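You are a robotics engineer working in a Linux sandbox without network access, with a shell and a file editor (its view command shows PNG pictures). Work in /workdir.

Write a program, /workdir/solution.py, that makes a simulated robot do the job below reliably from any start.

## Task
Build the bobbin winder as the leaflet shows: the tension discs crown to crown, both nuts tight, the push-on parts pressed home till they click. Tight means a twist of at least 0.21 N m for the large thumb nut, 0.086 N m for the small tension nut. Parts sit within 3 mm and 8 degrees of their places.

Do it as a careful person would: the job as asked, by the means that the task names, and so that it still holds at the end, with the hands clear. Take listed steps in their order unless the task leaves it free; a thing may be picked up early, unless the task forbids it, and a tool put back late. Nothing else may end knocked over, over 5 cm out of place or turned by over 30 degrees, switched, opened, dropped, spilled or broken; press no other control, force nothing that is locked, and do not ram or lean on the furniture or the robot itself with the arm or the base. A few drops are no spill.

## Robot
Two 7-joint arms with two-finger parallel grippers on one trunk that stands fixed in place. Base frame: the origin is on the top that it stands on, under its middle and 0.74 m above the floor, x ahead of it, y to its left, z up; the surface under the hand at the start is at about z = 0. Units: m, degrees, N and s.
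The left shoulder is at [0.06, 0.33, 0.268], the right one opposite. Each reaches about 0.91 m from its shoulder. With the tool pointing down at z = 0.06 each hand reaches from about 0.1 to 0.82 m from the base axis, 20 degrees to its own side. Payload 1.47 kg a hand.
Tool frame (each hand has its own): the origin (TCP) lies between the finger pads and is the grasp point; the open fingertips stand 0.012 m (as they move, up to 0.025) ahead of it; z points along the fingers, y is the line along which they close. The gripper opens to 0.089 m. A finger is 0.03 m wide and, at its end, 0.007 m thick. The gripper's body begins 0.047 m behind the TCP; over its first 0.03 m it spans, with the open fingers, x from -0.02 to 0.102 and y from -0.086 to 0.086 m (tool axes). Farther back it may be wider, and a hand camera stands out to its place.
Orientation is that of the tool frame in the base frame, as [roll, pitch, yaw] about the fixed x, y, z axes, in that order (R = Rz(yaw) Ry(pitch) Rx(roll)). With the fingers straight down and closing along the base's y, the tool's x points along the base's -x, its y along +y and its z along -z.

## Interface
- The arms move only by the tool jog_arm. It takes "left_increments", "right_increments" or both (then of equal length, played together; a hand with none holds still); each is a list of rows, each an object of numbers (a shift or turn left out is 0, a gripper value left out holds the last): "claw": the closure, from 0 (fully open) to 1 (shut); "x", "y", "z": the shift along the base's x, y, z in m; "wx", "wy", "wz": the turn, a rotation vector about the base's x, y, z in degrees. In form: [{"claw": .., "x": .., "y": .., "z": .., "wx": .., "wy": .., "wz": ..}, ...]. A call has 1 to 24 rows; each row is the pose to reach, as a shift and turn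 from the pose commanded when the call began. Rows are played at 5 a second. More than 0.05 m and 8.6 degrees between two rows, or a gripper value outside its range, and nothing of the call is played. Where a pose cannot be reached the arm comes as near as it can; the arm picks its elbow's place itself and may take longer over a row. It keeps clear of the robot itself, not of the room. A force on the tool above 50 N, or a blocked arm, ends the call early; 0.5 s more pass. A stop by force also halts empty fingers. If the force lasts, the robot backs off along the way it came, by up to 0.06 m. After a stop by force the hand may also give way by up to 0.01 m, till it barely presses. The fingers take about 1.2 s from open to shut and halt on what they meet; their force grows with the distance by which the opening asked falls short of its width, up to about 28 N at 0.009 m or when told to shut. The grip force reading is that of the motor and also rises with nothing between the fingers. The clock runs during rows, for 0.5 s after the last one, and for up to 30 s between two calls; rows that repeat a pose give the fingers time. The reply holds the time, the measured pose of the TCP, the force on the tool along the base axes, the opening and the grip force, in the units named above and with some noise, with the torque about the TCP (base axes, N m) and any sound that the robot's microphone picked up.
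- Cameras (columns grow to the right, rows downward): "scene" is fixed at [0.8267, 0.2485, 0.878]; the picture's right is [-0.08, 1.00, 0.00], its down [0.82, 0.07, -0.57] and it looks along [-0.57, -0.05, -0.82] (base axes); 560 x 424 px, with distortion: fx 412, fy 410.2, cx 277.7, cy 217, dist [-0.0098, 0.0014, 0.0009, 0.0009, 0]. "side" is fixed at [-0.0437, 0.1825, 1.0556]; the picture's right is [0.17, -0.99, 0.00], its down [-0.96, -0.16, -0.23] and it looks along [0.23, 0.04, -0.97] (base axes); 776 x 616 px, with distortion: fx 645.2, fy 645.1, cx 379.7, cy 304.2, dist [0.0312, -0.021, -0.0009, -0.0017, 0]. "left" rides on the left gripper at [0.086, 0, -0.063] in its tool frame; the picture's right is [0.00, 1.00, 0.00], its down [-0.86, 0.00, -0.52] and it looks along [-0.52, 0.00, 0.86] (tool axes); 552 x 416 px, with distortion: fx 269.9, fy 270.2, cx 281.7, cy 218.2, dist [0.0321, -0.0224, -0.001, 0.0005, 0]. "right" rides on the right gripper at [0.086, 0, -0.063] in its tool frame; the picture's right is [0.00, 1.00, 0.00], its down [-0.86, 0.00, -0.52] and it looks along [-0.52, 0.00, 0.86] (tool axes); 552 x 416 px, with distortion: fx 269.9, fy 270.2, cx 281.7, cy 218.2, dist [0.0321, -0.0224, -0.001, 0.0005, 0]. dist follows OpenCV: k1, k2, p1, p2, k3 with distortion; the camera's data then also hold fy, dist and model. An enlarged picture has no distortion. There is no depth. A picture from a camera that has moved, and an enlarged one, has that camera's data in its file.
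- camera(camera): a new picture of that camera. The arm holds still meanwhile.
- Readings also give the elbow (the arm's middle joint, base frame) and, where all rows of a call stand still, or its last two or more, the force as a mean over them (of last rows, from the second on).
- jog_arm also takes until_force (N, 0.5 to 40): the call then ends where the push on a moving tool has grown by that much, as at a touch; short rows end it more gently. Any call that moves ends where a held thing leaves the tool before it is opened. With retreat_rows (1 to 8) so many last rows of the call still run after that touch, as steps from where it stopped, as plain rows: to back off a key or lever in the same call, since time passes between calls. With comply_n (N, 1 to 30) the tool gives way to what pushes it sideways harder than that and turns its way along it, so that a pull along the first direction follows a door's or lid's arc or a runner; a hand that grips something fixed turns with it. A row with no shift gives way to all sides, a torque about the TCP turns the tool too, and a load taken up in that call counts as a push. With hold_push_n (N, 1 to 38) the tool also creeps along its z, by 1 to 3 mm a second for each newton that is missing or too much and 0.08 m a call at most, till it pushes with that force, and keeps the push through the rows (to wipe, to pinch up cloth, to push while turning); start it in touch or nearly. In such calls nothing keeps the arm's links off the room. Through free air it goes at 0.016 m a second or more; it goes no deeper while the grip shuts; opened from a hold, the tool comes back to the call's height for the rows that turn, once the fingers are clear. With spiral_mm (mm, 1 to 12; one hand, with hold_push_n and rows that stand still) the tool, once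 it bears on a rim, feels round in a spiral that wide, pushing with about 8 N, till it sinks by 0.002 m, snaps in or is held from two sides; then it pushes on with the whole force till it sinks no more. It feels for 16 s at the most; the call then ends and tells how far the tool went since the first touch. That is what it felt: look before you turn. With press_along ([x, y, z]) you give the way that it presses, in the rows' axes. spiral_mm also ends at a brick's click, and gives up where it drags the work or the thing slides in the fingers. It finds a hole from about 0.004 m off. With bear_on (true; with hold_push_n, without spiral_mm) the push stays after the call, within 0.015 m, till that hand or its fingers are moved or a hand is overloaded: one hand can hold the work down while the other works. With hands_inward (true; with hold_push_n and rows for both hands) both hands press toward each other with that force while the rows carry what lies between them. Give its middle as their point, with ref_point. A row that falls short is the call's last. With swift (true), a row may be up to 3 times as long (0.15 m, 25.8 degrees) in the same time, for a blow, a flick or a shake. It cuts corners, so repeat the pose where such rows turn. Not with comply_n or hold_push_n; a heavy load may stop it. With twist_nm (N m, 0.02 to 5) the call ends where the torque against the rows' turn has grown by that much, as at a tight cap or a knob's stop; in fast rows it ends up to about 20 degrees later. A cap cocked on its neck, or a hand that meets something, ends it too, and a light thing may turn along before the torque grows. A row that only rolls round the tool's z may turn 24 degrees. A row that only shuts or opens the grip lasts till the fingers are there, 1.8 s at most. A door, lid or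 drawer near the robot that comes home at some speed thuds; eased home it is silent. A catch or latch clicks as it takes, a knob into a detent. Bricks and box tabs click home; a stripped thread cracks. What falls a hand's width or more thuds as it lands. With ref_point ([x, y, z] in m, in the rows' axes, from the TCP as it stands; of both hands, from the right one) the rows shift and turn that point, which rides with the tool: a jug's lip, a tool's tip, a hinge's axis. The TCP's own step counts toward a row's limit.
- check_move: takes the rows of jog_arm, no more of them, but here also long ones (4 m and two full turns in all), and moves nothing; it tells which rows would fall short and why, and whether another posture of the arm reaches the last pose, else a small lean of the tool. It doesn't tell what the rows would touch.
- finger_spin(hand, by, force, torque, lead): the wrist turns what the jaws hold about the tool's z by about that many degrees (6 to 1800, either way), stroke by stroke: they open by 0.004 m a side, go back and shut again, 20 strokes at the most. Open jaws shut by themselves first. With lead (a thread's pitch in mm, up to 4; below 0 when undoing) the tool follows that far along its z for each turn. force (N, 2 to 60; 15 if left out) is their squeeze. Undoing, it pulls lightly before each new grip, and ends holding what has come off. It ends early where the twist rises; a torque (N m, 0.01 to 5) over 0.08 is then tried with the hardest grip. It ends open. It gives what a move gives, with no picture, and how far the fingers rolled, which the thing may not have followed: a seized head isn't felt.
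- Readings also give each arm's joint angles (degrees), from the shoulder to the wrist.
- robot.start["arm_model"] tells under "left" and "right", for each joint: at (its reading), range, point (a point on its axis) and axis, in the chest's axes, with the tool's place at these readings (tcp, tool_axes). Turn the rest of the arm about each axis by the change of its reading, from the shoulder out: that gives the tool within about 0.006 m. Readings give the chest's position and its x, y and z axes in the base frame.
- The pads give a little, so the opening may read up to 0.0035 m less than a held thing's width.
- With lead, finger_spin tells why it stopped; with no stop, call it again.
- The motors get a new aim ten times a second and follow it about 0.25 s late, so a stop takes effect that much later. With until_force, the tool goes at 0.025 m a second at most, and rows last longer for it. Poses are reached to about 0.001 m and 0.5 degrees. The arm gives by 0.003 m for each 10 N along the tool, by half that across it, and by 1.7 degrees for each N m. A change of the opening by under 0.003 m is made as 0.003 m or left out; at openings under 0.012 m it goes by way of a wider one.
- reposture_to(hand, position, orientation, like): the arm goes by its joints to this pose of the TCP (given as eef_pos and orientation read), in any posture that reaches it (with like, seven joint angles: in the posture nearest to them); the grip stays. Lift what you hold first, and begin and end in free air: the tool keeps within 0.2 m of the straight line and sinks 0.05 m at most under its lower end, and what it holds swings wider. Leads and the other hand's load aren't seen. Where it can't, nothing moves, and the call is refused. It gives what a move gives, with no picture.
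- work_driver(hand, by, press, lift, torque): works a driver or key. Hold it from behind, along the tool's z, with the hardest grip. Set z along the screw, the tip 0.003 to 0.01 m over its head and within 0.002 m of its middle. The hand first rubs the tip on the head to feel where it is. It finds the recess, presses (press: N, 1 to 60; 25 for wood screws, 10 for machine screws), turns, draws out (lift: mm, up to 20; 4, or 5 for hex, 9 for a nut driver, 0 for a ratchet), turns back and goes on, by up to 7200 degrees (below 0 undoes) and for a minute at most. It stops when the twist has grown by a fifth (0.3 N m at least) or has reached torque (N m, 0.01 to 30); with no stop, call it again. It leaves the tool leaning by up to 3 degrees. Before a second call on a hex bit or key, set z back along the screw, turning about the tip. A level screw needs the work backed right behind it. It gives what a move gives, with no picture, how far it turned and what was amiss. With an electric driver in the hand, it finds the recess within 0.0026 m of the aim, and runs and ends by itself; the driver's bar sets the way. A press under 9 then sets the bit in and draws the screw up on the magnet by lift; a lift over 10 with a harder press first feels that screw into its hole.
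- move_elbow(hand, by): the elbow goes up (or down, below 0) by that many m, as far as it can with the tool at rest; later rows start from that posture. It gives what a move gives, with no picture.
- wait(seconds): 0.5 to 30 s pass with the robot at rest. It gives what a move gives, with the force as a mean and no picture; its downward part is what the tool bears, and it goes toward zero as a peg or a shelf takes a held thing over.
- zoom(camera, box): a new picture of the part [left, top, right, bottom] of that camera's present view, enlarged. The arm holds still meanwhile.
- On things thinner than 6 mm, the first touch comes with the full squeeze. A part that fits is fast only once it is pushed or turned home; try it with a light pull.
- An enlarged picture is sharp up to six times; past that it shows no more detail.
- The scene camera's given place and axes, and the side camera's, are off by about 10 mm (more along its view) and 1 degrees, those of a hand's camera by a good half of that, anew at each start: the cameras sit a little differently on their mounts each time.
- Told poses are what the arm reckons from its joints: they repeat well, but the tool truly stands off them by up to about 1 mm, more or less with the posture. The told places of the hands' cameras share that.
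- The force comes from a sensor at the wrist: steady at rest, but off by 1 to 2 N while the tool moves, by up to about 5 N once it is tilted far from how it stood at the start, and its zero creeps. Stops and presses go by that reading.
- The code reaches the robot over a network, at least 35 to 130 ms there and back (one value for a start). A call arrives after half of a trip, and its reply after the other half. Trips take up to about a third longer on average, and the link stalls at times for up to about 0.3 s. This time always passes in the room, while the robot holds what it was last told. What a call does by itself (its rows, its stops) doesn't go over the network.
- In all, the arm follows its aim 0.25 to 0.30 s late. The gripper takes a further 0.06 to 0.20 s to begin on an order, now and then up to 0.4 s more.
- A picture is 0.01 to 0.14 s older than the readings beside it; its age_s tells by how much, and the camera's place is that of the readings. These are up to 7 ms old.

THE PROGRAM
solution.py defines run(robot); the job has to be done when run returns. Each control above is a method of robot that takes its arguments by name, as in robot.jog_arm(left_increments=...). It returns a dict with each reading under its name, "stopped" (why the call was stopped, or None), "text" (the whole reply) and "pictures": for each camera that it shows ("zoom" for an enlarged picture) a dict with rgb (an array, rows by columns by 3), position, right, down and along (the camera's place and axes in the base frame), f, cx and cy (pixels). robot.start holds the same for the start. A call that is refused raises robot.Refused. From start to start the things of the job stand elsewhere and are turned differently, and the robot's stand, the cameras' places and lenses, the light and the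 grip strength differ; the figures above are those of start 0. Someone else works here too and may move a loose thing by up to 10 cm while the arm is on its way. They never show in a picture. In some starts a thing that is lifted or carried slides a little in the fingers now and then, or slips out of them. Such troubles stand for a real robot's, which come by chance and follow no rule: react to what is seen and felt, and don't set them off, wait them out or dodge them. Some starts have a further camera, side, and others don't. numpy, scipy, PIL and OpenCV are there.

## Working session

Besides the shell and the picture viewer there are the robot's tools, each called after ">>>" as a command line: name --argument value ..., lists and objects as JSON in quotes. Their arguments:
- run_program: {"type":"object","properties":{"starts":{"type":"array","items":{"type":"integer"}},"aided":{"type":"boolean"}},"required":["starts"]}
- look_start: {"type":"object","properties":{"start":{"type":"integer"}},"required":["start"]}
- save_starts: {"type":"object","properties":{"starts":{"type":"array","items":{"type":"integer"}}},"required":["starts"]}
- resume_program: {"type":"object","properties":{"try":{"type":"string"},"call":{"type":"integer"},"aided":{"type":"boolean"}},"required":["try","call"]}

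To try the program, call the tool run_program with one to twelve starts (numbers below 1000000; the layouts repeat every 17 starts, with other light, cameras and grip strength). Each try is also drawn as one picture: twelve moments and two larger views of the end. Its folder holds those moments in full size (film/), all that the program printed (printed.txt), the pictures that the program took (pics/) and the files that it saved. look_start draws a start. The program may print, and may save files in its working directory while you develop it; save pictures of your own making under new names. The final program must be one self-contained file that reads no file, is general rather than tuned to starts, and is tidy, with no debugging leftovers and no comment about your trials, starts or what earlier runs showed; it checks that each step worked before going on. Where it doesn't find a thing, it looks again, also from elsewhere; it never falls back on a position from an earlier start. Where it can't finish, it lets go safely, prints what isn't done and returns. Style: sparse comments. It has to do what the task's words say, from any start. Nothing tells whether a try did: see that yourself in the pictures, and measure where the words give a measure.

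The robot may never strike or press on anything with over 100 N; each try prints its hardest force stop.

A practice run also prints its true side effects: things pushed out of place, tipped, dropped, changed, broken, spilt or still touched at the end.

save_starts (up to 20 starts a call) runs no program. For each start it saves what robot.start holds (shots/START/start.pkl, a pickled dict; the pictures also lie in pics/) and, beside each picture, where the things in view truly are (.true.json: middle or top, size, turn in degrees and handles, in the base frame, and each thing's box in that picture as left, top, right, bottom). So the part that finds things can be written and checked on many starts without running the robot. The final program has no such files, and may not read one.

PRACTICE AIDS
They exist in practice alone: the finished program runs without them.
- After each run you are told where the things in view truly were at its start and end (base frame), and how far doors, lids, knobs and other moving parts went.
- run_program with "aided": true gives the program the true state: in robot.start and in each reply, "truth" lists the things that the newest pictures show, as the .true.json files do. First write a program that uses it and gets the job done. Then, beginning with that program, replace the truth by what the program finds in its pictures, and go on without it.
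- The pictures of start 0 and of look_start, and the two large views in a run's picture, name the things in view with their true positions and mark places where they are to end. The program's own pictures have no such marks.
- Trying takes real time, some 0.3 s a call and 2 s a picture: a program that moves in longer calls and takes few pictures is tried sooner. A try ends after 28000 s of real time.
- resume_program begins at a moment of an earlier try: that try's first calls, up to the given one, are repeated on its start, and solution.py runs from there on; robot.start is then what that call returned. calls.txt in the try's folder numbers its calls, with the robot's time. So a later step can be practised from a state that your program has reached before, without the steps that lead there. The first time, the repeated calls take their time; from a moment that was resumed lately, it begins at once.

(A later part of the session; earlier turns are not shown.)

```bash
cd /workdir; cat src/00_head.py src/20_arm.py src/30_kit.py
```

```text
"""Builds the hand bobbin winder. Lengths are in mm, angles in degrees, poses are 4x4 frames."""
from collections import namedtuple

import cv2
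import numpy as np
from scipy.optimize import linear_sum_assignment
from scipy.spatial.transform import Rotation

X, Y, Z = np.eye(3)


class Trouble(Exception):
    """A step did not work out."""


class Impasse(Exception):
    """A step did not work out, and trying again will not help."""


def frame(at=(0, 0, 0), turn=(0, 0, 0)):
    pose = np.eye(4)
    pose[:3, :3] = Rotation.from_rotvec(np.array(turn, float), degrees=True).as_matrix()
    pose[:3, 3] = at
    return pose


def moved(pose, shift):
    return frame(shift) @ pose


def raised(poses, heights):
    poses = np.array(poses, float)
    poses[..., 2, 3] += heights
    return poses


def shifted(pose, x):
    """A pose moved by x[:3] and turned about its own origin by x[3:], both in base axes."""
    turned = frame(turn=x[3:6]) @ pose
    turned[:3, 3] = place_of(pose) + x[:3]
    return turned


def apply(pose, points):
    return np.asarray(points, float) @ pose[:3, :3].T + pose[:3, 3]


def inverse(pose):
    return np.linalg.inv(pose)


def place_of(pose):
    return pose[..., :3, 3]


def axis_of(pose):
    return pose[..., :3, 2]


def norm(vectors):
    return np.linalg.norm(vectors, axis=-1)


def unit(vectors):
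    return vectors / (norm(vectors)[..., None] + 1e-12)


def turn_between(start, end):
    return Rotation.from_matrix(end[:3, :3] @ start[:3, :3].T).as_rotvec(degrees=True)


def angle_between(a, b):
    return np.degrees(np.arctan2(norm(np.cross(a, b)), np.dot(a, b)))


def heading(vector):
    return np.degrees(np.arctan2(vector[1], vector[0]))


def tilt_of(pose):
    return angle_between(axis_of(pose), Z)


# ---------------------------------------------------------------- moving

Block = namedtuple('Block', 'pose half rounding')
Option = namedtuple('Option', 'cost hand tag pose hover joints low_joints')
FULL_OPENING = 89
NOTHING = np.zeros((0, 4))
JOINT_STIFFNESS = np.array([790, 1140, 1140, 1540, 450, 550, 220])  # N m a radian

# Spheres round the links of the right arm as it stands straight up: link, x, y, z from its foot, radius.
ARM_SPHERES = np.array([
    [0, 0, 0, 60, 50], [0, 0, 0, 120, 48], [1, 0, 0, 180, 48], [1, 0, 0, 225, 48], [1, 0, -4, 268, 52],
    [2, 0, 66, 268, 50], [2, 0, 66, 320, 46], [2, 0, 66, 375, 48], [2, 0, 0, 380, 50], [2, 0, 0, 445, 46],
    [3, 5, 0, 500, 46], [3, 52, 5, 561, 48], [4, 52, -70, 561, 44], [4, 20, -75, 605, 40],
    [4, -20, -70, 655, 44], [4, -25, 0, 660, 46], [4, -25, 0, 715, 42], [5, -25, 0, 760, 42],
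    [5, -25, -35, 800, 38], [5, -25, -65, 850, 34], [5, -25, -62, 904, 42], [6, -25, 0, 904, 42],
    [6, -65, 0, 905, 42], [6, -101, 0, 890, 44], [6, -101, 0, 950, 42]], float)
ARM_LINK = ARM_SPHERES[:, 0].astype(int)


def cylinder(foot, radius, height):
    return Block(foot @ frame(height / 2 * Z), (0, 0, height / 2), radius)


def box(base, low, high):
    low, high = np.array(low, float), np.array(high, float)
    return Block(base @ frame((low + high) / 2), (high - low) / 2, 0)


MAST = [cylinder(frame(), 50, 45), cylinder(frame(), 38, 92), box(frame(), (-120, -25, 88), (72, 25, 108)),
        cylinder(frame((0, 0, 100), -16.7 * Y), 21, 800), box(frame(), (-330, -110, 820), (-100, 110, 1000))]


def distances(blocks, spheres):
    """The gap from each sphere (x, y, z, radius) to the nearest of the blocks."""
    gaps, centres = np.full(spheres.shape[:-1], 150.0), spheres[..., :3].reshape(-1, 3)
    low, high = centres.min(0, initial=1e4) - 150, centres.max(0, initial=-1e4) + 150
    for pose, half, rounding in blocks:
        if norm(np.clip(place_of(pose), low, high) - place_of(pose)) > sum(half) + rounding:
            continue
        local = abs((spheres[..., :3] - place_of(pose)) @ pose[:3, :3]) - half
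        x, y, z = np.moveaxis(local, -1, 0)
        across = np.hypot(np.maximum(x, 0), np.maximum(y, 0)) + np.minimum(np.maximum(x, y), 0) - rounding
        outside = np.hypot(np.maximum(across, 0), np.maximum(z, 0))
        gaps = np.minimum(gaps, outside + np.minimum(np.maximum(across, z), 0))
    return gaps - spheres[..., 3]


def carried(poses, spheres):
    centres = np.einsum('nij,kj->nki', poses[:, :3, :3], spheres[:, :3]) + place_of(poses)[:, None]
    return np.concatenate([centres, np.broadcast_to(spheres[:, 3:], (*centres.shape[:2], 1))], -1)


def sphere_gap(a, b):
    gaps = norm(a[:, :, None, :3] - b[:, None, :, :3]) - a[:, :, None, 3] - b[:, None, :, 3]
    return gaps.min((1, 2))


def finger_spheres(width):
    tip, y = tip_reach(width), width / 2
    half = [(x, y + 3.5, tip - back, 3.5) for x in (-11.5, -4, 4, 11.5) for back in (3.5, 12)]
    half += [(x, y + 6, tip - back, 6) for x in (-9.5, 0, 9.5) for back in (23, 35)]
    half += [(x, y + out, tip - 0.5, 0.5) for x in (-14.5, 14.5) for out in (0.5, 6.5)]
    return np.vstack([half, np.array(half) * [1, -1, 1, 1]])


def palm_spheres(width):
    tip, y = tip_reach(width), width / 2
    half = [(0, y + 10, tip - 43, 12), (0, y + 25, tip - 53, 12), (0, y + 38, tip - 65, 13), (0, 31, -59, 24),
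            (14, 43, -46, 10), (-14, 43, -46, 10), (14, 16, -46, 10), (-14, 16, -46, 10), (0, 24, -90, 32),
            (0, 16, -122, 40)]
    middle = [(0, 0, -59, 24), (0, 0, -160, 44), (-42, 0, -88, 22), (-42, 0, -106, 22), (92, 0, -72, 27),
              (70, 0, -96, 11), (52, 0, -110, 11)]
    return np.vstack([half, np.array(half) * [1, -1, 1, 1], middle])


def downward(yaw, tilt=0):
    """Fingers down with the camera toward yaw; a positive tilt lowers the camera."""
    return frame(turn=yaw * Z) @ frame(turn=tilt * Y) @ frame(turn=180 * X)


class Hand:
    """One arm: its kinematics, its latest readings and what is known of its camera."""

    def __init__(self, start, side):
        model = start['arm_model'][side]
        chest = 1000 * np.array(start['chest position'])
        self.side, self.limits = side, np.radians(model['range']) + [0.07, -0.07]
        self.points, self.axes = 1000 * np.array(model['point']) + chest, unit(np.array(model['axis'], float))
        tool = frame(1000 * np.array(model['tcp']) + chest)
        tool[:3, :3] = Rotation.from_matrix(np.array(model['tool_axes']).T).as_matrix()
        upright = self.links(-np.radians([model['at']]))[0]
        self.tool = upright[7] @ tool
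        self.points = np.array([apply(link, point) for link, point in zip(upright, self.points)])
        self.axes = np.array([link[:3, :3] @ axis for link, axis in zip(upright, self.axes)])
        self.foot, self.sense = self.points[0] * [1, 1, 0], np.sign(self.axes[0, 2])
        self.shape = np.c_[ARM_SPHERES[:, 1:4] * [1, self.sense, 1] + self.foot, ARM_SPHERES[:, 4]]
        self.mount, self.plate, self.hover = np.eye(4), None, 0
        self.empty()
        self.read(start)
        self.aim = self.pose

    def empty(self):
        self.held, self.held_width, self.grip, self.load, self.misread = None, 0, None, NOTHING, np.zeros(6)

    def read(self, reply):
        if self.side + '_eef_pos' in reply:
            self.pose = frame(1000 * np.array(reply[self.side + '_eef_pos']))
            self.pose[:3, :3] = Rotation.from_euler('xyz', reply[self.side + '_orientation'], True).as_matrix()
            self.joints = np.radians(reply[self.side + '_joint angles'])
            self.width = 1000 * reply[self.side + '_width']
            self.force = np.array(reply[self.side + '_contact_force'])
            self.torque = np.array(reply[self.side + '_ft_torque'])

    def links(self, joints):
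        links = np.tile(np.eye(4), (len(joints), 8, 1, 1))
        for j in range(7):
            cross, step = np.cross(np.eye(3), self.axes[j]), links[:, j + 1]
            angle = joints[:, j, None, None]
            step[:, :3, :3] += np.sin(angle) * cross + (1 - np.cos(angle)) * (cross @ cross)
            step[:, :3, 3] = self.points[j] - step[:, :3, :3] @ self.points[j]
            links[:, j + 1] = links[:, j] @ step
        return links

    def tools(self, joints):
        return self.links(joints)[:, 7] @ self.tool

    def spheres(self, joints):
        links = self.links(joints)[:, ARM_LINK]
        centres = np.einsum('nkij,kj->nki', links[..., :3, :3], self.shape[:, :3]) + place_of(links)
        return np.concatenate([centres, np.broadcast_to(self.shape[:, 3:], (*centres.shape[:2], 1))], -1)

    def hinges(self, links, points):
        """Each joint's axis, and how fast it moves a point that rides on the tool."""
        axes = np.einsum('njab,jb->nja', links[:, :7, :3, :3], self.axes)
        pivots = np.einsum('njab,jb->nja', links[:, :7, :3, :3], self.points) + place_of(links[:, :7])
        return axes, np.cross(axes, points[:, None] - pivots)

    def give(self):
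        """How the tool shifts and turns for each newton that pushes it up."""
        (axes,), (speeds,) = self.hinges(self.links(self.joints[None]), place_of(self.pose)[None])
        angles, along = speeds[:, 2] / 1000 / JOINT_STIFFNESS, axis_of(self.pose)
        return np.r_[angles @ speeds + 0.11 * Z + 0.17 * along[2] * along, np.degrees(angles @ axes)]

    def solve(self, poses, joints, swivel=None, rounds=30):
        """Joint angles for the poses, from a first guess, and which of them got there."""
        joints = np.array(joints, float)
        for count in range(rounds):
            links = self.links(joints)
            tools = links[:, 7] @ self.tool
            turn = Rotation.from_matrix(poses[:, :3, :3] @ tools[:, :3, :3].transpose(0, 2, 1)).as_rotvec()
            error = np.c_[place_of(poses - tools) / 300, turn]
            axes, speeds = self.hinges(links, place_of(tools))
            slopes = np.concatenate([speeds / 300, axes], 2)
            step = np.zeros_like(joints)
            if swivel is not None and count < rounds - 6:
                step[:, 2] = 0.7 * (swivel - joints[:, 2])
            rest = error - np.einsum('nj,njk->nk', step, slopes)
            step += (slopes @ np.linalg.solve(slopes.transpose(0, 2, 1) @ slopes + 1e-3 * np.eye(6), rest[..., None]))[..., 0]
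            joints += step * np.minimum(1, 0.5 / (abs(step).max(1, keepdims=True) + 1e-9))
            joints[:, :6] = np.clip(joints[:, :6], *self.limits[:6].T)
            joints[:, 6] = (joints[:, 6] + np.pi) % (2 * np.pi) - np.pi
        return joints, (norm(error) < 3e-3) & (abs(joints[:, 6]) < self.limits[6, 1])

    def postures(self, poses, swivel):
        wrist = place_of(poses) - 240 * axis_of(poses) - self.foot
        guess = np.tile([0, -0.2, 0, 1.9, 0, 1.4, 0], (len(poses), 1))
        guess[:, 0] = self.sense * np.arctan2(wrist[:, 1], wrist[:, 0]) - 0.8 * swivel
        guess[:, 2] = swivel
        tools = self.tools(guess)
        guess[:, 6] = np.sign(self.axes[6] @ axis_of(self.tool)) * np.arctan2(
            (poses[:, :3, 0] * tools[:, :3, 1]).sum(1), (poses[:, :3, 0] * tools[:, :3, 0]).sum(1))
        return self.solve(poses, guess, swivel)


class Rig:
    """The robot's controls, with moves planned round the things that are known."""

    def __init__(self, robot):
        self.robot, self.busy, self.snaps, self.still = robot, None, 0, False
        self.hands = [Hand(robot.start, side) for side in ('left', 'right')]
        self.things = {'bench': [box(frame(), (-2000, -2000, -200), (2000, 2000, 0))], 'mast': MAST,
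                       'feet': [block for hand in self.hands for block in (
                           cylinder(frame(hand.foot), 64, 12), box(frame(hand.foot), (-110, -30, 0), (0, 30, 55)))]}
        self.random, self.last_seen = np.random.default_rng(0), {}

    def other(self, hand):
        return self.hands[hand is self.hands[0]]

    def call(self, control, **arguments):
        try:
            reply = getattr(self.robot, control)(**arguments)
        except self.robot.Refused as refusal:
            raise Trouble(f'{control} was refused: {refusal}') from refusal
        self.still = control in ('wait', 'zoom')
        self.snaps += any(line.startswith('heard') and ('snap' in line or 'click' in line)
                          for line in reply['text'].splitlines())
        for hand in self.hands:
            hand.read(reply)
        return reply

    def blocks(self, skip=()):
        return [block for name, blocks in self.things.items() if name not in skip for block in blocks]

    def hand_room(self, poses, width, load=NOTHING, near=(), held=()):
        """The room round a hand; its fingers may touch the things in near, and all of it those in held."""
        fine = carried(poses, np.vstack([finger_spheres(width), load]))
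        return np.minimum(distances(self.blocks((*near, *held)), fine).min(1),
                          distances(self.blocks(held), carried(poses, palm_spheres(width))).min(1))

    def arm_room(self, hand, joints, width, other_joints=None):
        """The room between an arm and the things, and between it and the robot itself."""
        links, other = hand.spheres(joints), self.other(hand)
        palm = carried(hand.tools(joints), np.vstack([palm_spheres(width), finger_spheres(width)[::7], hand.load]))
        outer = np.concatenate([links[:, ARM_LINK >= 5], palm], 1)
        moving = np.concatenate([links[:, ARM_LINK >= 2], palm], 1)
        rest = other.spheres(other.joints[None])[:, ARM_LINK < 2] if other_joints is None else self.body(other, other_joints)
        things = distances(self.blocks(('feet',)), links[:, ARM_LINK >= 2]).min(1) - 10
        return things, np.minimum(sphere_gap(outer, links[:, ARM_LINK <= 2]), sphere_gap(moving, rest))

    def body(self, hand, joints):
        joints = np.atleast_2d(joints)
        hand_shape = np.vstack([palm_spheres(FULL_OPENING), finger_spheres(FULL_OPENING)[::7]])
        return np.concatenate([hand.spheres(joints), carried(hand.tools(joints), hand_shape)], 1)

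    def options(self, hand, poses, width, rise=0, costs=0, near=(), held=()):
        """The poses that a hand can take, coming straight down from rise above them; the best first."""
        poses = np.array(poses).reshape(-1, 4, 4)
        costs, rise = np.broadcast_to(costs, len(poses)), np.broadcast_to(rise, len(poses))
        room, found = np.where(norm(place_of(poses) - hand.foot) < 900, 150.0, 0), []
        for share in np.linspace(0, 1, 1 + int(np.ceil(rise.max(initial=0) / 15))):
            index = np.flatnonzero(room > 0.5)
            room[index] = np.minimum(room[index], self.hand_room(raised(poses, share * rise)[index], width, near=near, held=held))
        index = np.flatnonzero(room > 0.5)
        for swivel in (0, -0.7, 0.7) if len(index) else ():
            hovers = raised(poses, rise)[index]
            high, reached = hand.postures(hovers, swivel)
            low, reached_low = hand.solve(poses[index], high, rounds=8)
            gaps = np.min([*self.arm_room(hand, high, width), *self.arm_room(hand, low, width)], 0)
            strain = np.maximum(abs(low - hand.limits.mean(1)) - np.diff(hand.limits).T / 2 + 0.3, 0).sum(1)
< truncated lines 323-376 >
...f arrived else hand.pose
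        self.check_hold(hand, reply)
        return arrived

    def travel(self, hand, goal, pose=None):
        """Takes the arm to a posture through free air; tells whether it got there."""
        stops = self.route(hand, goal)
        return stops is not None and all(
            min(abs(joints - hand.joints).max(), abs(joints - goal).max()) < 0.02 or self.swing(hand, joints)
            for joints in stops[:-1]) and self.swing(hand, goal, pose)

    def check_hold(self, hand, reply):
        if hand.held and (hand.width < 0.6 * hand.held_width or 'left the tool' in (reply['stopped'] or '')):
            name, self.last_seen[hand.held] = hand.held, place_of(hand.pose @ hand.grip)
            hand.empty()
            raise Trouble(f'the {name} slipped out of the fingers')

    def make_room(self, hand, postures):
        """Parks the other arm out of the way of these postures; tells whether they are clear."""
        other, busy = self.other(hand), self.body(hand, postures).reshape(1, -1, 4)

        def gap(joints):
            return sphere_gap(self.body(other, joints)[:, 5:], busy)[0]

        if gap(other.joints) < 50:
            poses = [moved(downward(yaw + turn), other.foot + apply(frame(turn=yaw * Z), (reach, 0, height)))
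                     for yaw in np.sign(other.foot[1]) * np.arange(-60, 121, 15)
                     for reach, height in ((200, 330), (270, 420), (360, 380)) for turn in range(0, 360, 90)]
            options = [option for option in self.options(other, poses, other.width)[:150]
                       if gap(option.joints) > gap(other.joints) + 8]
            options.sort(key=lambda option: option.cost + 9 * np.exp(-gap(option.joints) / 50))
            any(self.travel(other, option.joints) for option in options[:12:3])
        return gap(other.joints) > -5

    def reach(self, options, tries=6):
        """Goes to the hover of the first option that works out, and returns that option."""
        failed = []
        for option in options:
            hand = option.hand
            if any(hand is tried.hand and abs(option.joints - tried.joints).max() < 0.4 for tried in failed):
                continue
            postures = np.vstack([np.linspace(hand.joints, option.joints, 6), option.low_joints])
            if ((self.make_room(hand, postures) or self.make_room(hand, postures[-2:]))
                    and self.travel(hand, option.joints, option.hover) and self.can_jog(hand, option.pose)):
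                self.busy, hand.hover = hand, option.hover[2, 3]
                return option
            failed.append(option)
            if len(failed) == tries:
                break
        return None

    def rows(self, hand, target, width=None, step=40):
        shift, turn = place_of(target - hand.aim), turn_between(hand.aim, target)
        count = int(np.clip(np.ceil(max(norm(shift) / step, norm(turn) / 8)), 1, 22))
        claw = {} if width is None else {'claw': float(np.clip(1 - width / FULL_OPENING, 0, 1))}
        return [dict(zip(('x', 'y', 'z', 'wx', 'wy', 'wz'), (np.r_[shift / 1000, turn] * k / count).tolist()), **claw)
                for k in range(1, count + 1)]

    def can_jog(self, hand, target):
        if norm(place_of(target - hand.pose)) < 3:
            return True
        reply = self.robot.check_move(**{hand.side + '_increments': self.rows(hand, target)})
        return 'fall short' not in reply['text']

    def jog(self, hand, target, width=None, step=40, dwell=0, **manner):
        """Moves straight to a target; tells whether something stopped the move."""
        rows = self.rows(hand, target, width, step)
        reply = self.call('jog_arm', **{hand.side + '_increments': (rows + rows[-1:] * dwell)[:24]}, **manner)
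        if reply['stopped']:
            way = unit(place_of(target - hand.aim))
            target = moved(target, way * (way @ place_of(hand.pose - target)))
        slack = 3 + 0.6 * norm(hand.force)
        astray = norm(place_of(hand.pose - target)) > slack or norm(turn_between(hand.pose, target)) > slack
        hand.aim = hand.pose if astray else target
        self.check_hold(hand, reply)
        return bool(reply['stopped'])

    def set_jaws(self, hand, width):
        self.jog(hand, hand.aim, width, dwell=1)

    def withdraw(self, hand):
        """Goes straight up to the height from which the hand came down."""
        if hand.hover > hand.aim[2, 3] + 1:
            self.jog(hand, raised(hand.aim, hand.hover - hand.aim[2, 3]))

    def ease(self, hand, target, home, floor, limit, twist=0, slow_to=0):
        """Works a hand down the axis of `home`, where the thing that it pushes lies when the tool is at the target.

        The steps are short down to the height slow_to and wherever there is a push. They allow for the arm's give and
        yield to side forces, and a thing that sticks is twisted to and fro. It ends at the height floor, at a snap,
        or stuck under more than limit(height) newtons, and returns the height.
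        """
        grip, rest, give, snaps = inverse(target) @ home, hand.force, hand.give(), self.snaps
        drift, before = np.zeros(6), np.inf
        for count in range(70):
            (*astray, height), push = place_of(inverse(home) @ hand.pose @ grip), hand.force - rest
            stuck, before = push[2] > 2 and before - height < 0.6, height
            #L log('   ease h %.2f' % height, 'off', np.array(astray), 'F', push, 'drift', drift[:2], 'rot', turn_between(target, hand.pose), 'w %.1f' % hand.width, 'stuck' * int(stuck))
            if height < floor + 0.3 or self.snaps > snaps or push[2] > (limit(height) if stuck else 43):
                break
            drift[:2] = np.clip(drift[:2] + 0.12 * push[:2] - 0.5 * home[:2, :2] @ astray, -3, 3)
            free = push[2] < 2 and slow_to > height > max(floor, 0) + 7
            step = height - max(floor, 0) - 3 if free else min(2 - 0.5 * stuck, height - floor)
            level = place_of(inverse(home) @ hand.aim @ grip)[2] - step
            pose = home @ frame(level * Z, (stuck and push[2] > 5) * (-1) ** count * twist * Z) @ inverse(grip)
            sag = give * [1, 1, 0, 1, 1, 1] * (max(push[2], 0) + stuck * step / give[2])
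            if not free:
                self.jog(hand, shifted(pose, drift - sag), dwell=1)
            elif self.jog(hand, shifted(pose, drift), step=4, until_force=4):
                slow_to = place_of(inverse(home) @ hand.pose @ grip)[2] - 4
        if norm(push) > 3:
            self.jog(hand, shifted(home @ frame(height * Z) @ inverse(grip), drift), step=4)
        return height

    def zoom(self, hand, point, span):
        """A picture, about span mm high, of a point as the hand's camera sees it now."""
        if not self.still:
            self.call('wait', seconds=0.5)
        picture = self.robot.start['pictures'][hand.side]
        size = np.array(np.shape(picture['rgb'])[1::-1])
        local = apply(inverse(hand.pose @ CAMERA @ hand.mount), point)
        depth = max(local[2], 20)
        half = size / 2 * np.clip(span * picture['f'] / depth / size[1], 1 / 6, 0.99)
        middle = np.clip(local[:2] / depth * picture['f'] + (picture['cx'], picture['cy']), half + 1, size - half - 1)
        reply = self.call('zoom', camera=hand.side, box=np.r_[middle - half, middle + half].round().astype(int).tolist())
        return View(reply['pictures']['zoom'], hand.mount, hand.pose, hand.width)

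    def in_sight(self, eyes, point, skip=()):
        """The least gap between the lines of sight to a point and the things in the way."""
        rays = np.atleast_2d(np.array(eyes) - point)
        line = np.atleast_2d(point)[:, None] + rays[:, None] * np.linspace(0.1, 0.8, 22)[:, None]
        line = np.concatenate([line, np.zeros((*line.shape[:2], 1))], -1)
        columns = [cylinder(frame(hand.foot), 52, 320) for hand in self.hands]
        return distances(self.blocks(('bench', 'plate', 'board', *skip)) + columns, line).min(1)


# ---------------------------------------------------------------- the kit

TOP = 12  # height of the plate and of the peg board
PLATE, BOARD = Slab(268.6, 122.6, TOP), Slab(157, 157, TOP)
PEG_PITCH, PEG_SHOULDER = 55, 20
LEAFLET_WIDTH, LEAFLET_HEIGHT, LEAFLET_SLOPE = 420, 310, 60
SITES = {'axle': (-70, 0), 'pin': (-0.6, 0), 'post': (52, -32), 'guide hole': (52, 35), 'spool hole': (105, 12)}
CRANK_RADIUS, CRANK_FOOT = 42, 9.2


def ring(bore, radius, height, inner, outer):
    return Solid([(bore, inner), (bore + inner, 0), (radius - outer, 0), (radius, outer), (radius, height - outer),
                  (radius - outer, height), (bore + inner, height), (bore, height - inner)])


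def stud(collar, shoulder, radius, height, chamfer):
    return Solid([(0, 0), (collar, 0), (collar, shoulder - 0.5), (collar - 0.5, shoulder), (radius, shoulder),
                  (radius, height - chamfer), (radius - chamfer, height), (0, height)])


def upside_down(solid):
    return Solid((solid.outline * [1, -1] + [0, solid.height])[::-1])


HOLE = Solid([(0, 0), (3.45, 0), (3.45, 0.02), (0, 0.02)])
SCREW = Solid([(0, 0), (4.5, 0), (4.5, 1), (3.7, 2), (0, 2)])
CRANK_PIN = Solid([(0, 0), (3, 0), (3, 15.4), (2, 16.4), (0, 16.4)])
FIXTURES = {'axle': stud(12, 6, 4, 44, 1.5), 'pin': stud(8, 4, 3, 17.5, 1), 'post': stud(7.5, 12, 3, 46, 1.3),
            'guide hole': HOLE, 'spool hole': HOLE}
SCREWS = [(u, v, 0) for u in (-124.2, 124.2) for v in (-51.1, 51.1)]
DISC = Solid([(3.33, 0), (13, 0), (13, 1.5), (10, 2.63), (7, 3.45), (3.33, 4)])

BUSH = ring(4.25, 8, 24.3, 1, 1)
SPINDLE = Solid([(0, 0), (12.1, 0), (12.5, 0.4), (12.5, 1.4), (12, 1.9), (9, 1.9), (9, 20.9), (8, 21.9), (2.9, 21.9),
                 (2.9, 34.9), (1.9, 35.9), (0, 35.9)])
BOBBIN = Solid([(3.1, 0), (10.2, 0), (10.2, 1.2), (4.8, 1.2), (4.8, 10.3), (10.2, 10.3), (10.2, 11.5), (3.5, 11.5),
                (3.1, 11.1)])
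WHEEL = Solid([(8.26, 1), (9.26, 0), (53.5, 0), (55, 1.5), (55, 7.7), (53.5, 9.2), (50.8, 9.2), (50.75, 9.15),
               (49.6, 9.15), (49.55, 9.2), (16, 9.2), (16, 21.6), (15.4, 22.2), (8.76, 22.2), (8.26, 21.7)])
THUMB_NUT = Solid([(4.3, 0), (9, 0), (9, 3), (14, 3), (14, 14.5), (13.5, 15), (4.9, 15), (4.3, 14.4)])
KNOB = Solid([(0, 0), (8.2, 0), (9, 0.8), (9, 17.5), (10.5, 23), (10.5, 30), (9.7, 32.4), (7.5, 34), (0, 34)])
GUIDE_POST = Solid([(0, 0), (2, 0), (3, 1), (3, 8), (7, 8), (7, 24), (4.2, 27), (4.2, 29), (7, 32), (7, 39.5),
                    (6.2, 41), (4.5, 42), (0, 42)])
SPOOL_PIN = Solid([(0, 0), (2, 0), (3, 1), (3, 8), (9, 8), (9, 15.2), (8.2, 16), (3.25, 16), (3.25, 85), (2.25, 86),
                   (0, 86)])
SPOOL = Solid([(3.7, 0), (13.5, 0), (13.5, 4.1), (10.5, 4.1), (12.5, 8), (12.5, 47.5), (10.5, 51.4), (13.5, 51.4),
               (13.5, 55.5), (3.7, 55.5)])
STOPPER = Solid([(3.2, 0), (14, 0), (14, 2.3), (13.5, 2.8), (8, 2.8), (8, 12.3), (7.3, 13), (4, 13), (3.2, 12.2)])

# The jaws take a part by a width at a height, their tips that much deeper.
Hold = namedtuple('Hold', 'width height depth')

# The parts in the leaflet's order. Each slides a way along its host, till its foot is seat above the host's foot.
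Part = namedtuple('Part', 'solid tint holds host way seat')
PARTS = {
    'bush': Part(BUSH, 'brass', [Hold(16, 17, 8)], 'axle', 38, 6),
    'spindle': Part(SPINDLE, 'steel', [Hold(18, 17, 10)], 'pin', 13.5, 4),
    'tyre': Part(ring(9.17, 14, 8, 1, 1.6), 'black', [Hold(28, 4, 3)], 'spindle', 19.9, 2),
    'bobbin': Part(BOBBIN, 'steel', [Hold(20.4, 6, 6)], 'spindle', 13.9, 22),
    'wheel': Part(WHEEL, 'red', [Hold(32, 17, 5.5)], 'bush', 23.9, 0.4),
    'washer': Part(ring(4.34, 12.5, 2.4, 0.6, 0.5), 'steel', [Hold(25, 1.2, 4)], 'axle', 13.7, 30.3),
    'large nut': Part(THUMB_NUT, 'brass', [Hold(28, 9, 5)], 'axle', 11.3, 32.7),
    'knob': Part(KNOB, 'wood', [Hold(21, 26, 8)], 'crank pin', 16.4, 0),
    'lower disc': Part(DISC, 'steel', [Hold(26, 0.8, 4)], 'post', 34, 12),
    'upper disc': Part(upside_down(DISC), 'steel', [Hold(26, 3.2, 4)], 'post', 30, 16),
    'spring': Part(ring(4.8, 6.3, 14.2, 0.5, 0.5), 'black', [Hold(12.6, 9, 6)], 'post', 26, 20),
    'small nut': Part(ring(3.3, 10.4, 12, 0.6, 0.5), 'black', [Hold(20.8, 7, 4.5)], 'post', 12, 34),
    'guide post': Part(GUIDE_POST, 'white', [Hold(14, 35, 16)], 'guide hole', 8, -8),
    'spool pin': Part(SPOOL_PIN, 'steel', [Hold(6.5, 44, 16)], 'spool hole', 8, -8),
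    'felt': Part(ring(3.9, 16, 4, 0.7, 0.5), 'red', [Hold(32, 2, 4)], 'spool pin', 70, 16),
    'spool': Part(SPOOL, 'green', [Hold(27, 52, 12)], 'spool pin', 66, 20),
    'stopper': Part(STOPPER, 'blue', [Hold(16, 9, 4.5), Hold(28, 1.4, 4)], 'spool pin', 10.5, 75.5)}
REVERSIBLE = ('bush', 'tyre', 'bobbin', 'washer', 'spring', 'small nut', 'felt', 'spool')
PUSH_ON = ('tyre', 'knob', 'guide post', 'spool pin', 'stopper')
NUTS = {'large nut': (1.25, 0.21), 'small nut': (1.0, 0.086)}  # pitch and least twist in N m

# Ranges of log(red / green), log(blue / green) and log(green).
TINTS = {'brass': ((0, 0.9), (-4, -0.6), (0, 9)), 'wood': ((0.2, 0.6), (-0.85, -0.35), (3.6, 9)),
         'red': ((0.55, 4), (-0.6, 0.3), (0, 9)), 'green': ((-4, -0.2), (-0.5, 0.2), (0, 9)),
         'blue': ((-4, 0), (0.25, 4), (0, 9)), 'black': ((-0.3, 0.35), (-0.35, 0.25), (0, 3.9)),
         'steel': ((-0.2, 0.4), (-0.35, 0.2), (3.5, 9)), 'white': ((-0.2, 0.3), (-0.3, 0.2), (3.8, 9))}


def tint_share(colours, tint):
    light = np.log(colours.reshape(-1, 3) + 10)
    hues, (low, high) = np.c_[light[:, ::2] - light[:, 1:2], light[:, 1]], np.transpose(TINTS[tint])
    return ((hues > low) & (hues < high)).all(1).sum() / max(len(hues), 1)


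def on_plate(plate, site, height=0):
    return plate @ frame((*SITES[site], height))


def plate_bodies(plate):
    return ([(PLATE, plate)] + [(solid, on_plate(plate, site)) for site, solid in FIXTURES.items()]
            + [(SCREW, plate @ frame(at)) for at in SCREWS])


def blocks_of(solid, pose):
    """Upright cylinders that fill a body."""
    levels = np.unique(solid.outline[:, 1])
    radii = [np.flatnonzero(solid.mask[int((a + b) / 2 / solid.GRAIN) + 4]).max(initial=0) * solid.GRAIN + 0.3
             for a, b in zip(levels, levels[1:])]
    runs = []
    for low, high, radius in zip(levels, levels[1:], radii):
        if runs and abs(radius - runs[-1][2]) < 2.5:
            runs[-1] = (runs[-1][0], high, max(radius, runs[-1][2]))
        else:
            runs.append((low, high, radius))
    return [cylinder(pose @ frame(low * Z), radius, high - low) for low, high, radius in runs]


def crank_of(wheel):
    return wheel @ frame((CRANK_RADIUS, 0, CRANK_FOOT))


def bodies_of(name, pose):
    return [(PARTS[name].solid, pose)] + [(CRANK_PIN, crank_of(pose))] * (name == 'wheel')


def skin_of(solid):
    """Small spheres over the outside of a body."""
    return np.array([(r * np.cos(angle), r * np.sin(angle), z, 1) for r, z in solid.outline
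                     for angle in np.linspace(0, 2 * np.pi, int(np.clip(r, 8, 24)), False)])
```

```bash
cd /workdir; sed -n 236,298p src/20_arm.py; cat src/50_pick.py
```

```text
        for swivel in (0, -0.7, 0.7) if len(index) else ():
            hovers = raised(poses, rise)[index]
            high, reached = hand.postures(hovers, swivel)
            low, reached_low = hand.solve(poses[index], high, rounds=8)
            gaps = np.min([*self.arm_room(hand, high, width), *self.arm_room(hand, low, width)], 0)
            strain = np.maximum(abs(low - hand.limits.mean(1)) - np.diff(hand.limits).T / 2 + 0.3, 0).sum(1)
            cost = (costs[index] + 4 * np.exp(-room[index] / 4) + 4 * np.exp(-np.maximum(gaps, -20) / 15) + 4 * strain
                    + 0.3 * abs(high - hand.joints).max(1) + 0.4 * abs(swivel)
                    + (norm(place_of(hovers) - hand.foot) / 620) ** 6)
            good = reached & reached_low & (gaps > -8) & (abs(high - low).max(1) < 1)
            found += [Option(cost[k], hand, index[k], poses[index[k]], hovers[k], high[k], low[k])
                      for k in np.flatnonzero(good)]
        return sorted(found, key=lambda option: option.cost)

    def sweep(self, a, b):
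        travel = abs(b - a) @ [600, 600, 450, 450, 250, 250, 110]
        return np.linspace(a, b, int(travel / 18) + 2)

    def route(self, hand, goal):
        """Postures that lead to the goal, as low as the things between allow."""
        def room(joints):
            things, robot = self.arm_room(hand, joints, hand.width, self.other(hand).joints)
            return np.c_[self.hand_room(hand.tools(joints), hand.width, hand.load), things, robot]

        def free(*stops):
            return all((room(self.sweep(a, b)) >= need).all() for a, b in zip(stops, stops[1:]))

        ends = np.array([hand.joints, goal])
        need = np.minimum(room(ends).min(0) - 1.5, [12, 10, 15])
        if free(*ends):
            return [goal]
        poses, lifted = hand.tools(ends), []
        for lift in (25, 55, 90, 140, 220):
            stops, reached = hand.solve(raised(poses, np.maximum(poses[:, 2, 3].min() + lift - poses[:, 2, 3], 0)), ends, rounds=12)
            stops = np.where(reached[:, None], stops, ends)
            if free(ends[0], stops[0]) and free(stops[1], goal):
                lifted.append(stops)
                if free(*stops):
                    return [*stops, goal]
        for count in range(80):
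            first, last = lifted[count % len(lifted)] if lifted else ends
            share = np.clip(self.random.normal(0.5, [0.2] * 6 + [0.6]), 0, 1)
            via = first + share * (last - first) + self.random.normal(0, 0.1 + count / 200, 7)
            via = np.clip(via, *hand.limits.T)
            if (room(via[None]) >= need).all() and free(first, via, last):
                return [first, via, last, goal]
        return None

    def swing(self, hand, joints, target=None, halvings=2):
        """Moves the arm by its joints, in shorter legs if the robot will not do it in one."""
        target = hand.tools(joints[None])[0] if target is None else target
        try:
            reply = self.call('reposture_to', hand=hand.side, position=(place_of(target) / 1000).tolist(),
                              orientation=Rotation.from_matrix(target[:3, :3]).as_euler('xyz', True).tolist(),
                              like=np.degrees(joints).tolist())
        except Trouble:
            return (halvings > 0 and self.swing(hand, (hand.joints + joints) / 2, None, halvings - 1)
                    and self.swing(hand, joints, target, halvings - 1))
        arrived = not reply['stopped'] and norm(place_of(hand.pose - target)) < 10
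        hand.aim = target if arrived else hand.pose
        self.check_hold(hand, reply)
        return arrived



# ---------------------------------------------------------------- taking and putting down

CARRY_HEIGHT = 68
LEANS = tuple(sign * lean for lean in (0, 12, 20, 26, 35, 45, 55, 63, 70) for sign in (1, -1))

# A held part is to come down by rise to any of the poses, and may be let go above it by any of the lifts.
Goal = namedtuple('Goal', 'poses rise lifts leans')


def squared(pose):
    """The same axis and foot, with x in the upright plane through the axis."""
    return frame(place_of(pose), heading(axis_of(pose)) * Z) @ frame(turn=tilt_of(pose) * Y)


def reversed_pose(name, pose):
    return pose @ frame(PARTS[name].solid.height * Z, 180 * X)


def spun(pose):
    return np.array([pose @ frame(turn=spin * Z) for spin in YAWS])


def standing(solid, tilt):
    """A body tilted like this, with its middle over the origin and its lowest point on the level."""
    pose = frame(turn=tilt * Y) @ frame(-solid.middle)
    return raised(pose, -apply(pose, solid.outline @ [X, Z])[:, 2].min())


class Picker(Store):
    """Takes loose parts so that they can be brought to a goal, by way of the bench if need be."""

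    def grasps(self, name, pose, hold, leans):
        """Tool poses that take a part across its axis with the fingertips clear of its support, and their costs."""
        contact, skin = apply(pose, hold.height * Z), apply(pose, skin_of(PARTS[name].solid)[:, :3])
        headroom = contact[2] - self.support_under(middle_of(name, pose))[1] - 0.7
        tools, costs = [], []
        for yaw in YAWS:
            square = squared(pose) @ downward(yaw)
            plumb = 5 * round(np.degrees(np.arctan2(-square[2, 0], -square[2, 2])) / 5)
            for tilt in {0, *(plumb + lean for lean in leans)}:
                tool = square @ frame(turn=tilt * Y)
                lean, roll, down = -tool[2, :3]
                room = headroom - abs(roll) * (hold.width / 2 + 7)
                least = np.clip(FINGER_HALF_WIDTH - min(room, hold.depth + 12 * abs(lean)) / (2 * abs(lean) + 1e-6), 0, 10)
                asides = {np.sign(lean) * least, *((-9, 9) if leans or tilt else ())}
                for aside in asides if down > 0.3 > abs(roll) else ():
                    depth = min(hold.depth, (room - FINGER_HALF_WIDTH * abs(lean) + aside * lean) / down)
                    at = moved(tool, contact - apply(tool, (aside, 0, tip_reach(hold.width) - depth)))
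                    x, y, z = apply(inverse(at), skin).T
                    wider = (abs(y) > hold.width / 2 + 0.5) & (abs(x) < FINGER_HALF_WIDTH + 1) & (z < tip_reach(hold.width) + 0.5)
                    if depth > min(2.5, headroom - 0.3) and not wider.any():
                        tools.append(at)
                        costs.append(abs(tilt) / 25 + 2 * lean ** 2 + 12 * abs(roll) + 4 / max(depth, 1) + abs(aside) / 8)
        return np.reshape(tools, (-1, 4, 4)), np.array(costs)

    def grasp_room(self, name, pose, hold, tools):
        """The room round the fingers while they close on a part."""
        near = (name, self.support_under(middle_of(name, pose))[0])
        return np.minimum(*(self.hand_room(tools, hold.width + more, near=near, held=('unseen',)) for more in (0, 11)))

    def place_options(self, hand, name, grip, width, goal):
        """Ways to bring a part, gripped like this, to a goal; each is tagged with the part's pose and the lift."""
        tools, held = goal.poses @ inverse(grip), (name, 'unseen')
        lifts = np.full(len(tools), np.inf)
        for lift in goal.lifts:
            index = np.flatnonzero(lifts == np.inf)
            room = np.minimum(*(self.hand_room(raised(tools[index], lift), width + more, held=held) for more in (1.5, 7)))
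            lifts[index[room > 0.7]] = lift
        index = np.flatnonzero(lifts < np.inf)
        poses, tools, lifts = goal.poses[index], tools[index], lifts[index]
        return [option._replace(tag=(poses[option.tag], lifts[option.tag])) for option in self.options(
            hand, raised(tools, lifts), width + 7, goal.rise - lifts, 0.3 * lifts, held=held)]

    def plan(self, name, pose, goal):
        """Ways to take a part from which it can be brought to a goal; each is tagged with the part's pose and the hold."""
        part, plans, onward, cheapest = PARTS[name], [], {}, np.inf
        near = (name, self.support_under(middle_of(name, pose))[0])
        rise = max(CARRY_HEIGHT, part.solid.height * abs(pose[2, 2]) + 25 - part.holds[0].height + part.holds[0].depth)
        for leans in ((), goal.leans)[:1 + bool(goal.leans)]:
            picks = []
            for way_up in [pose, reversed_pose(name, pose)] if name in REVERSIBLE else [pose]:
                for hold in part.holds[:None if leans else 1]:
                    tools, costs = self.grasps(name, way_up, hold, leans)
                    costs = costs + 12 * np.exp(-self.grasp_room(name, pose, hold, tools).clip(-5) / 0.8)
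                    picks += [pick._replace(tag=(way_up, hold), cost=pick.cost + 0.5 * (hand is not self.busy))
                              for hand in self.ready_hands()
                              for pick in self.options(hand, tools, hold.width + 11, rise, costs, near, ('unseen',))
                              if pick.cost < 40]
            for pick in sorted(picks, key=lambda pick: pick.cost):
                if pick.cost > cheapest + 1:
                    break
                grip = inverse(pick.pose) @ pick.tag[0]
                key = (pick.hand.side, *np.round(np.r_[place_of(grip) / 2, 12 * grip[:3, 0 if name == 'wheel' else 2]]))
                if key not in onward:
                    onward[key] = self.place_options(pick.hand, name, grip, pick.tag[1].width, goal)[:1]
                for place in onward[key]:
                    plans.append(pick._replace(cost=pick.cost + place.cost))
                    cheapest = min(cheapest, plans[-1].cost)
            if cheapest < 13:
                break
        return sorted(plans, key=lambda plan: plan.cost)

    def pick(self, name, goal):
        """Takes a loose part; returns the hand, or None if no grasp leads to the goal."""
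        for count in range(4):
            option = self.reach(self.plan(name, self.loose[name].pose, goal))
            if option is None:
                return None
            hand, (planned, hold) = option.hand, option.tag
            self.set_jaws(hand, hold.width + 11)
            self.inspect(hand, name)
            pose = self.loose[name].pose
            pose = reversed_pose(name, pose) if name in REVERSIBLE and axis_of(pose) @ axis_of(planned) < 0 else pose
            before, after = (apply(each, hold.height * Z) for each in (planned, pose))
            turn = turn_between(planned, pose) if name == 'wheel' else np.degrees(np.cross(axis_of(planned), axis_of(pose)))
            #L log('PICK', name, hand.side, 'cost %.1f' % option.cost, 'lean %.0f' % (180 - tilt_of(option.pose)), 'off', after - before, turn, 'grip', place_of(inverse(option.pose) @ planned))
            target = frame(after, turn) @ frame(-before) @ option.pose
            change = max(norm(after - before) / 3, abs(after - before)[2], norm(turn) / 4)
            if (axis_of(pose) @ axis_of(planned) > 0 and change < 1 + count / 3
                    and self.grasp_room(name, pose, hold, target[None])[0] > 1 - count / 2):
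                self.grasp(hand, name, pose, hold, target)
                return hand
        raise Trouble(f'the {name} could not be measured')

    def grasp(self, hand, name, pose, hold, target):
        tips = apply(target, finger_spheres(hold.width)[-4:, :3])[:, 2].min() - 0.5
        top = apply(pose, skin_of(PARTS[name].solid)[:, :3])[:, 2].max()
        advance = (tip_reach(hold.width) - tip_reach(hand.width)) * -target[2, 2]
        close_to_support = tips < self.support_under(middle_of(name, pose))[1] + 1.5
        self.jog(hand, raised(target, max(top + 8 - tips, 10)))
        if (self.jog(hand, raised(target, 3), step=4, until_force=4)
                or self.jog(hand, raised(target, -(advance + 2) * close_to_support), step=1, until_force=3)):
            self.jog(hand, raised(hand.aim, advance + 0.4))
        elif close_to_support:
            self.jog(hand, target)
        if hand.pose[2, 3] < target[2, 3] + 2.5:
            self.jog(hand, hand.aim, 0, dwell=2)
        self.forget(middle_of(name, pose), 5)
        self.last_seen[name] = middle_of(name, pose)
        if not hold.width - 4 < hand.width < hold.width + 2:
            raise Trouble(f'the fingers missed the {name}')
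        grip = inverse(hand.pose) @ pose
        contact = apply(grip, hold.height * Z)
        square = np.degrees(np.cross(axis_of(grip), unit(axis_of(grip) * [1, 0, 1])))
        hand.held, hand.held_width = name, hand.width
        self.set_grip(hand, frame(contact * [1, 0, 1], square) @ frame(-contact) @ grip)
        self.sort_out()
        self.measure_grip(hand, resting=True)
        self.jog(hand, raised(hand.aim, 6), step=3)
        self.withdraw(hand)

    def set_grip(self, hand, grip):
        hand.grip, hand.load = grip, carried(grip[None], skin_of(PARTS[hand.held].solid))[0]

    def measure_grip(self, hand, resting=False):
        """Sees how the part sits between the fingers; tells whether it has slid.

        One picture hardly tells a shift along the fingers from one across them. While the part still rests its depth
        is known, and what a free fit makes of it then is taken off the later ones."""
        name, solid = hand.held, PARTS[hand.held].solid
        view = self.zoom(hand, middle_of(name, hand.pose @ hand.grip), 22 + size_of(name))

        def bodies(x):
            return [(view, *body) for body in bodies_of(name, view.tool @ swung(name, hand.grip, x))]

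        def share(x, slack=0.25):
            return view.support(*bodies(x)[0][1:], slack=slack)[0]

        reaches, depth_free = [2, 1.2, 0.7, 0.4, 0.3], [3, 0.5, 3, 0.7, 6, 2]
        firm = fit(bodies, np.zeros(6), [1.5, 0.5, 0.15, 0.7, 3, 2], reaches)
        free = fit(bodies, firm, depth_free, reaches[2:])
        if not resting:
            rough = max(((x, 0, z, 0, tilt, 0) for x in np.arange(-7.5, 8, 1.5) for z in (-4, 0, 4) for tilt in range(-18, 19, 9)),
                        key=lambda x: share(x, 0.9))
            other = fit(bodies, rough, depth_free, reaches)
            free = other if share(other) > share(free) + 0.08 else free
        slid = not resting and (abs(free - hand.misread)[[0, 2, 4]] > [1.5, 0.9, 3]).any()
        #L log('GRIP', name, 'rest' if resting else 'SLID' if slid else '', 'firm', firm, '%.2f' % share(firm), 'free', free - hand.misread, '%.2f' % share(free)); truth_grip(hand)
        if resting:
            hand.misread = (free - firm) * [1, 0, 1, 0, 1, 0]
        self.set_grip(hand, swung(name, hand.grip, free - hand.misread if slid else firm))
        return slid

    def let_go(self, hand, width):
        hand.empty()
        self.set_jaws(hand, width + 8)
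        self.withdraw(hand)

    def free_spot(self):
        """A place on the bench with room round it, within easy reach of the hands."""
        grid = apply(self.room, np.mgrid[-400:401:20, -280:141:20, 0:1].reshape(3, -1).T)
        room = distances(self.blocks(('bench', 'unseen')), np.c_[raised(frame(), 6)[:3, 3] + grid, np.zeros(len(grid))])
        stretch = np.mean([((norm(grid - hand.foot) - 420) / 160) ** 2 for hand in self.ready_hands()], 0)
        return grid[(12 * np.exp(-room / 35) + stretch + norm(grid - place_of(self.plate)) / 300).argmin()]

    def rests(self, name):
        """Poses in which a part may be let go on a free spot, grouped by tilt, the more upright first."""
        solid, spot = PARTS[name].solid, self.free_spot()
        tilts = [tilt_of(stance) for stance in solid.stances]
        if tilts[0] < 1:
            tipping = np.degrees(np.arctan2(solid.outline[solid.outline[:, 1] < 0.1, 0].max(), solid.middle[2]))
            tilts += [share * tipping for share in (0.4, 0.8) if tipping > 40]
        return [[frame(spot, yaw * Z) @ standing(solid, tilt) for yaw in YAWS[::3][:None if tilt > 1 else 1]]
                for tilt in sorted(tilts)]

    def bench_goal(self, poses):
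        return Goal(np.concatenate([spun(pose) for pose in poses]), CARRY_HEIGHT, (0, 2, 4), LEANS)

    def set_down(self, hand, goals):
        """Puts the held part on the bench, at the first of the goals that the hand can get to."""
        name = hand.held
        for goal in goals:
            option = self.reach(self.place_options(hand, name, hand.grip, hand.held_width, goal))
            if option is not None:
                self.jog(hand, raised(option.pose, 8))
                self.jog(hand, raised(option.pose, -1.5 * (option.tag[1] == 0)), step=1.5, until_force=3)
                self.last_seen[name] = middle_of(name, hand.pose @ hand.grip)
                return self.let_go(hand, hand.width + 4)
        raise Impasse(f'the {name} can be neither put on nor put down')

    def rearrange(self, name, goal):
        """Moves a part to a free spot, more upright than it is or at least so that it can go to its goal."""
        tilt = tilt_of(self.loose[name].pose)
        tilt = min(tilt, 180 - tilt) if name in REVERSIBLE else tilt
        for poses in self.rests(name):
            if tilt_of(poses[0]) > tilt - 20:
                poses = [pose for pose in poses if tilt_of(pose) < tilt + 35 and self.plan(name, pose, goal)]
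            hand = self.pick(name, self.bench_goal(poses)) if poses else None
            if hand is not None:
                #L log('REARRANGE', name, tilt, '->', tilt_of(poses[0]), place_of(poses[0]))
                return self.set_down(hand, [self.bench_goal(each) for each in (poses, *self.rests(name))])
        raise Trouble(f'the {name} is out of reach')

    def fetch(self, name, goal):
        """Gets a part into a hand so that it can go to its goal, and returns the hand."""
        for count in range(5):
            if not self.sure_of(name):
                self.find(name)
            hand = self.pick(name, goal)
            if hand is not None:
                return hand
            if count == 0:
                hand, _ = self.look(self.ready_hands(), middle_of(name, self.loose[name].pose), 170, 200, skip=(name,))
                if hand is not None:
                    self.inspect(hand, name)
            else:
                self.rearrange(name, goal)
        raise Trouble(f'the {name} is out of reach')
```

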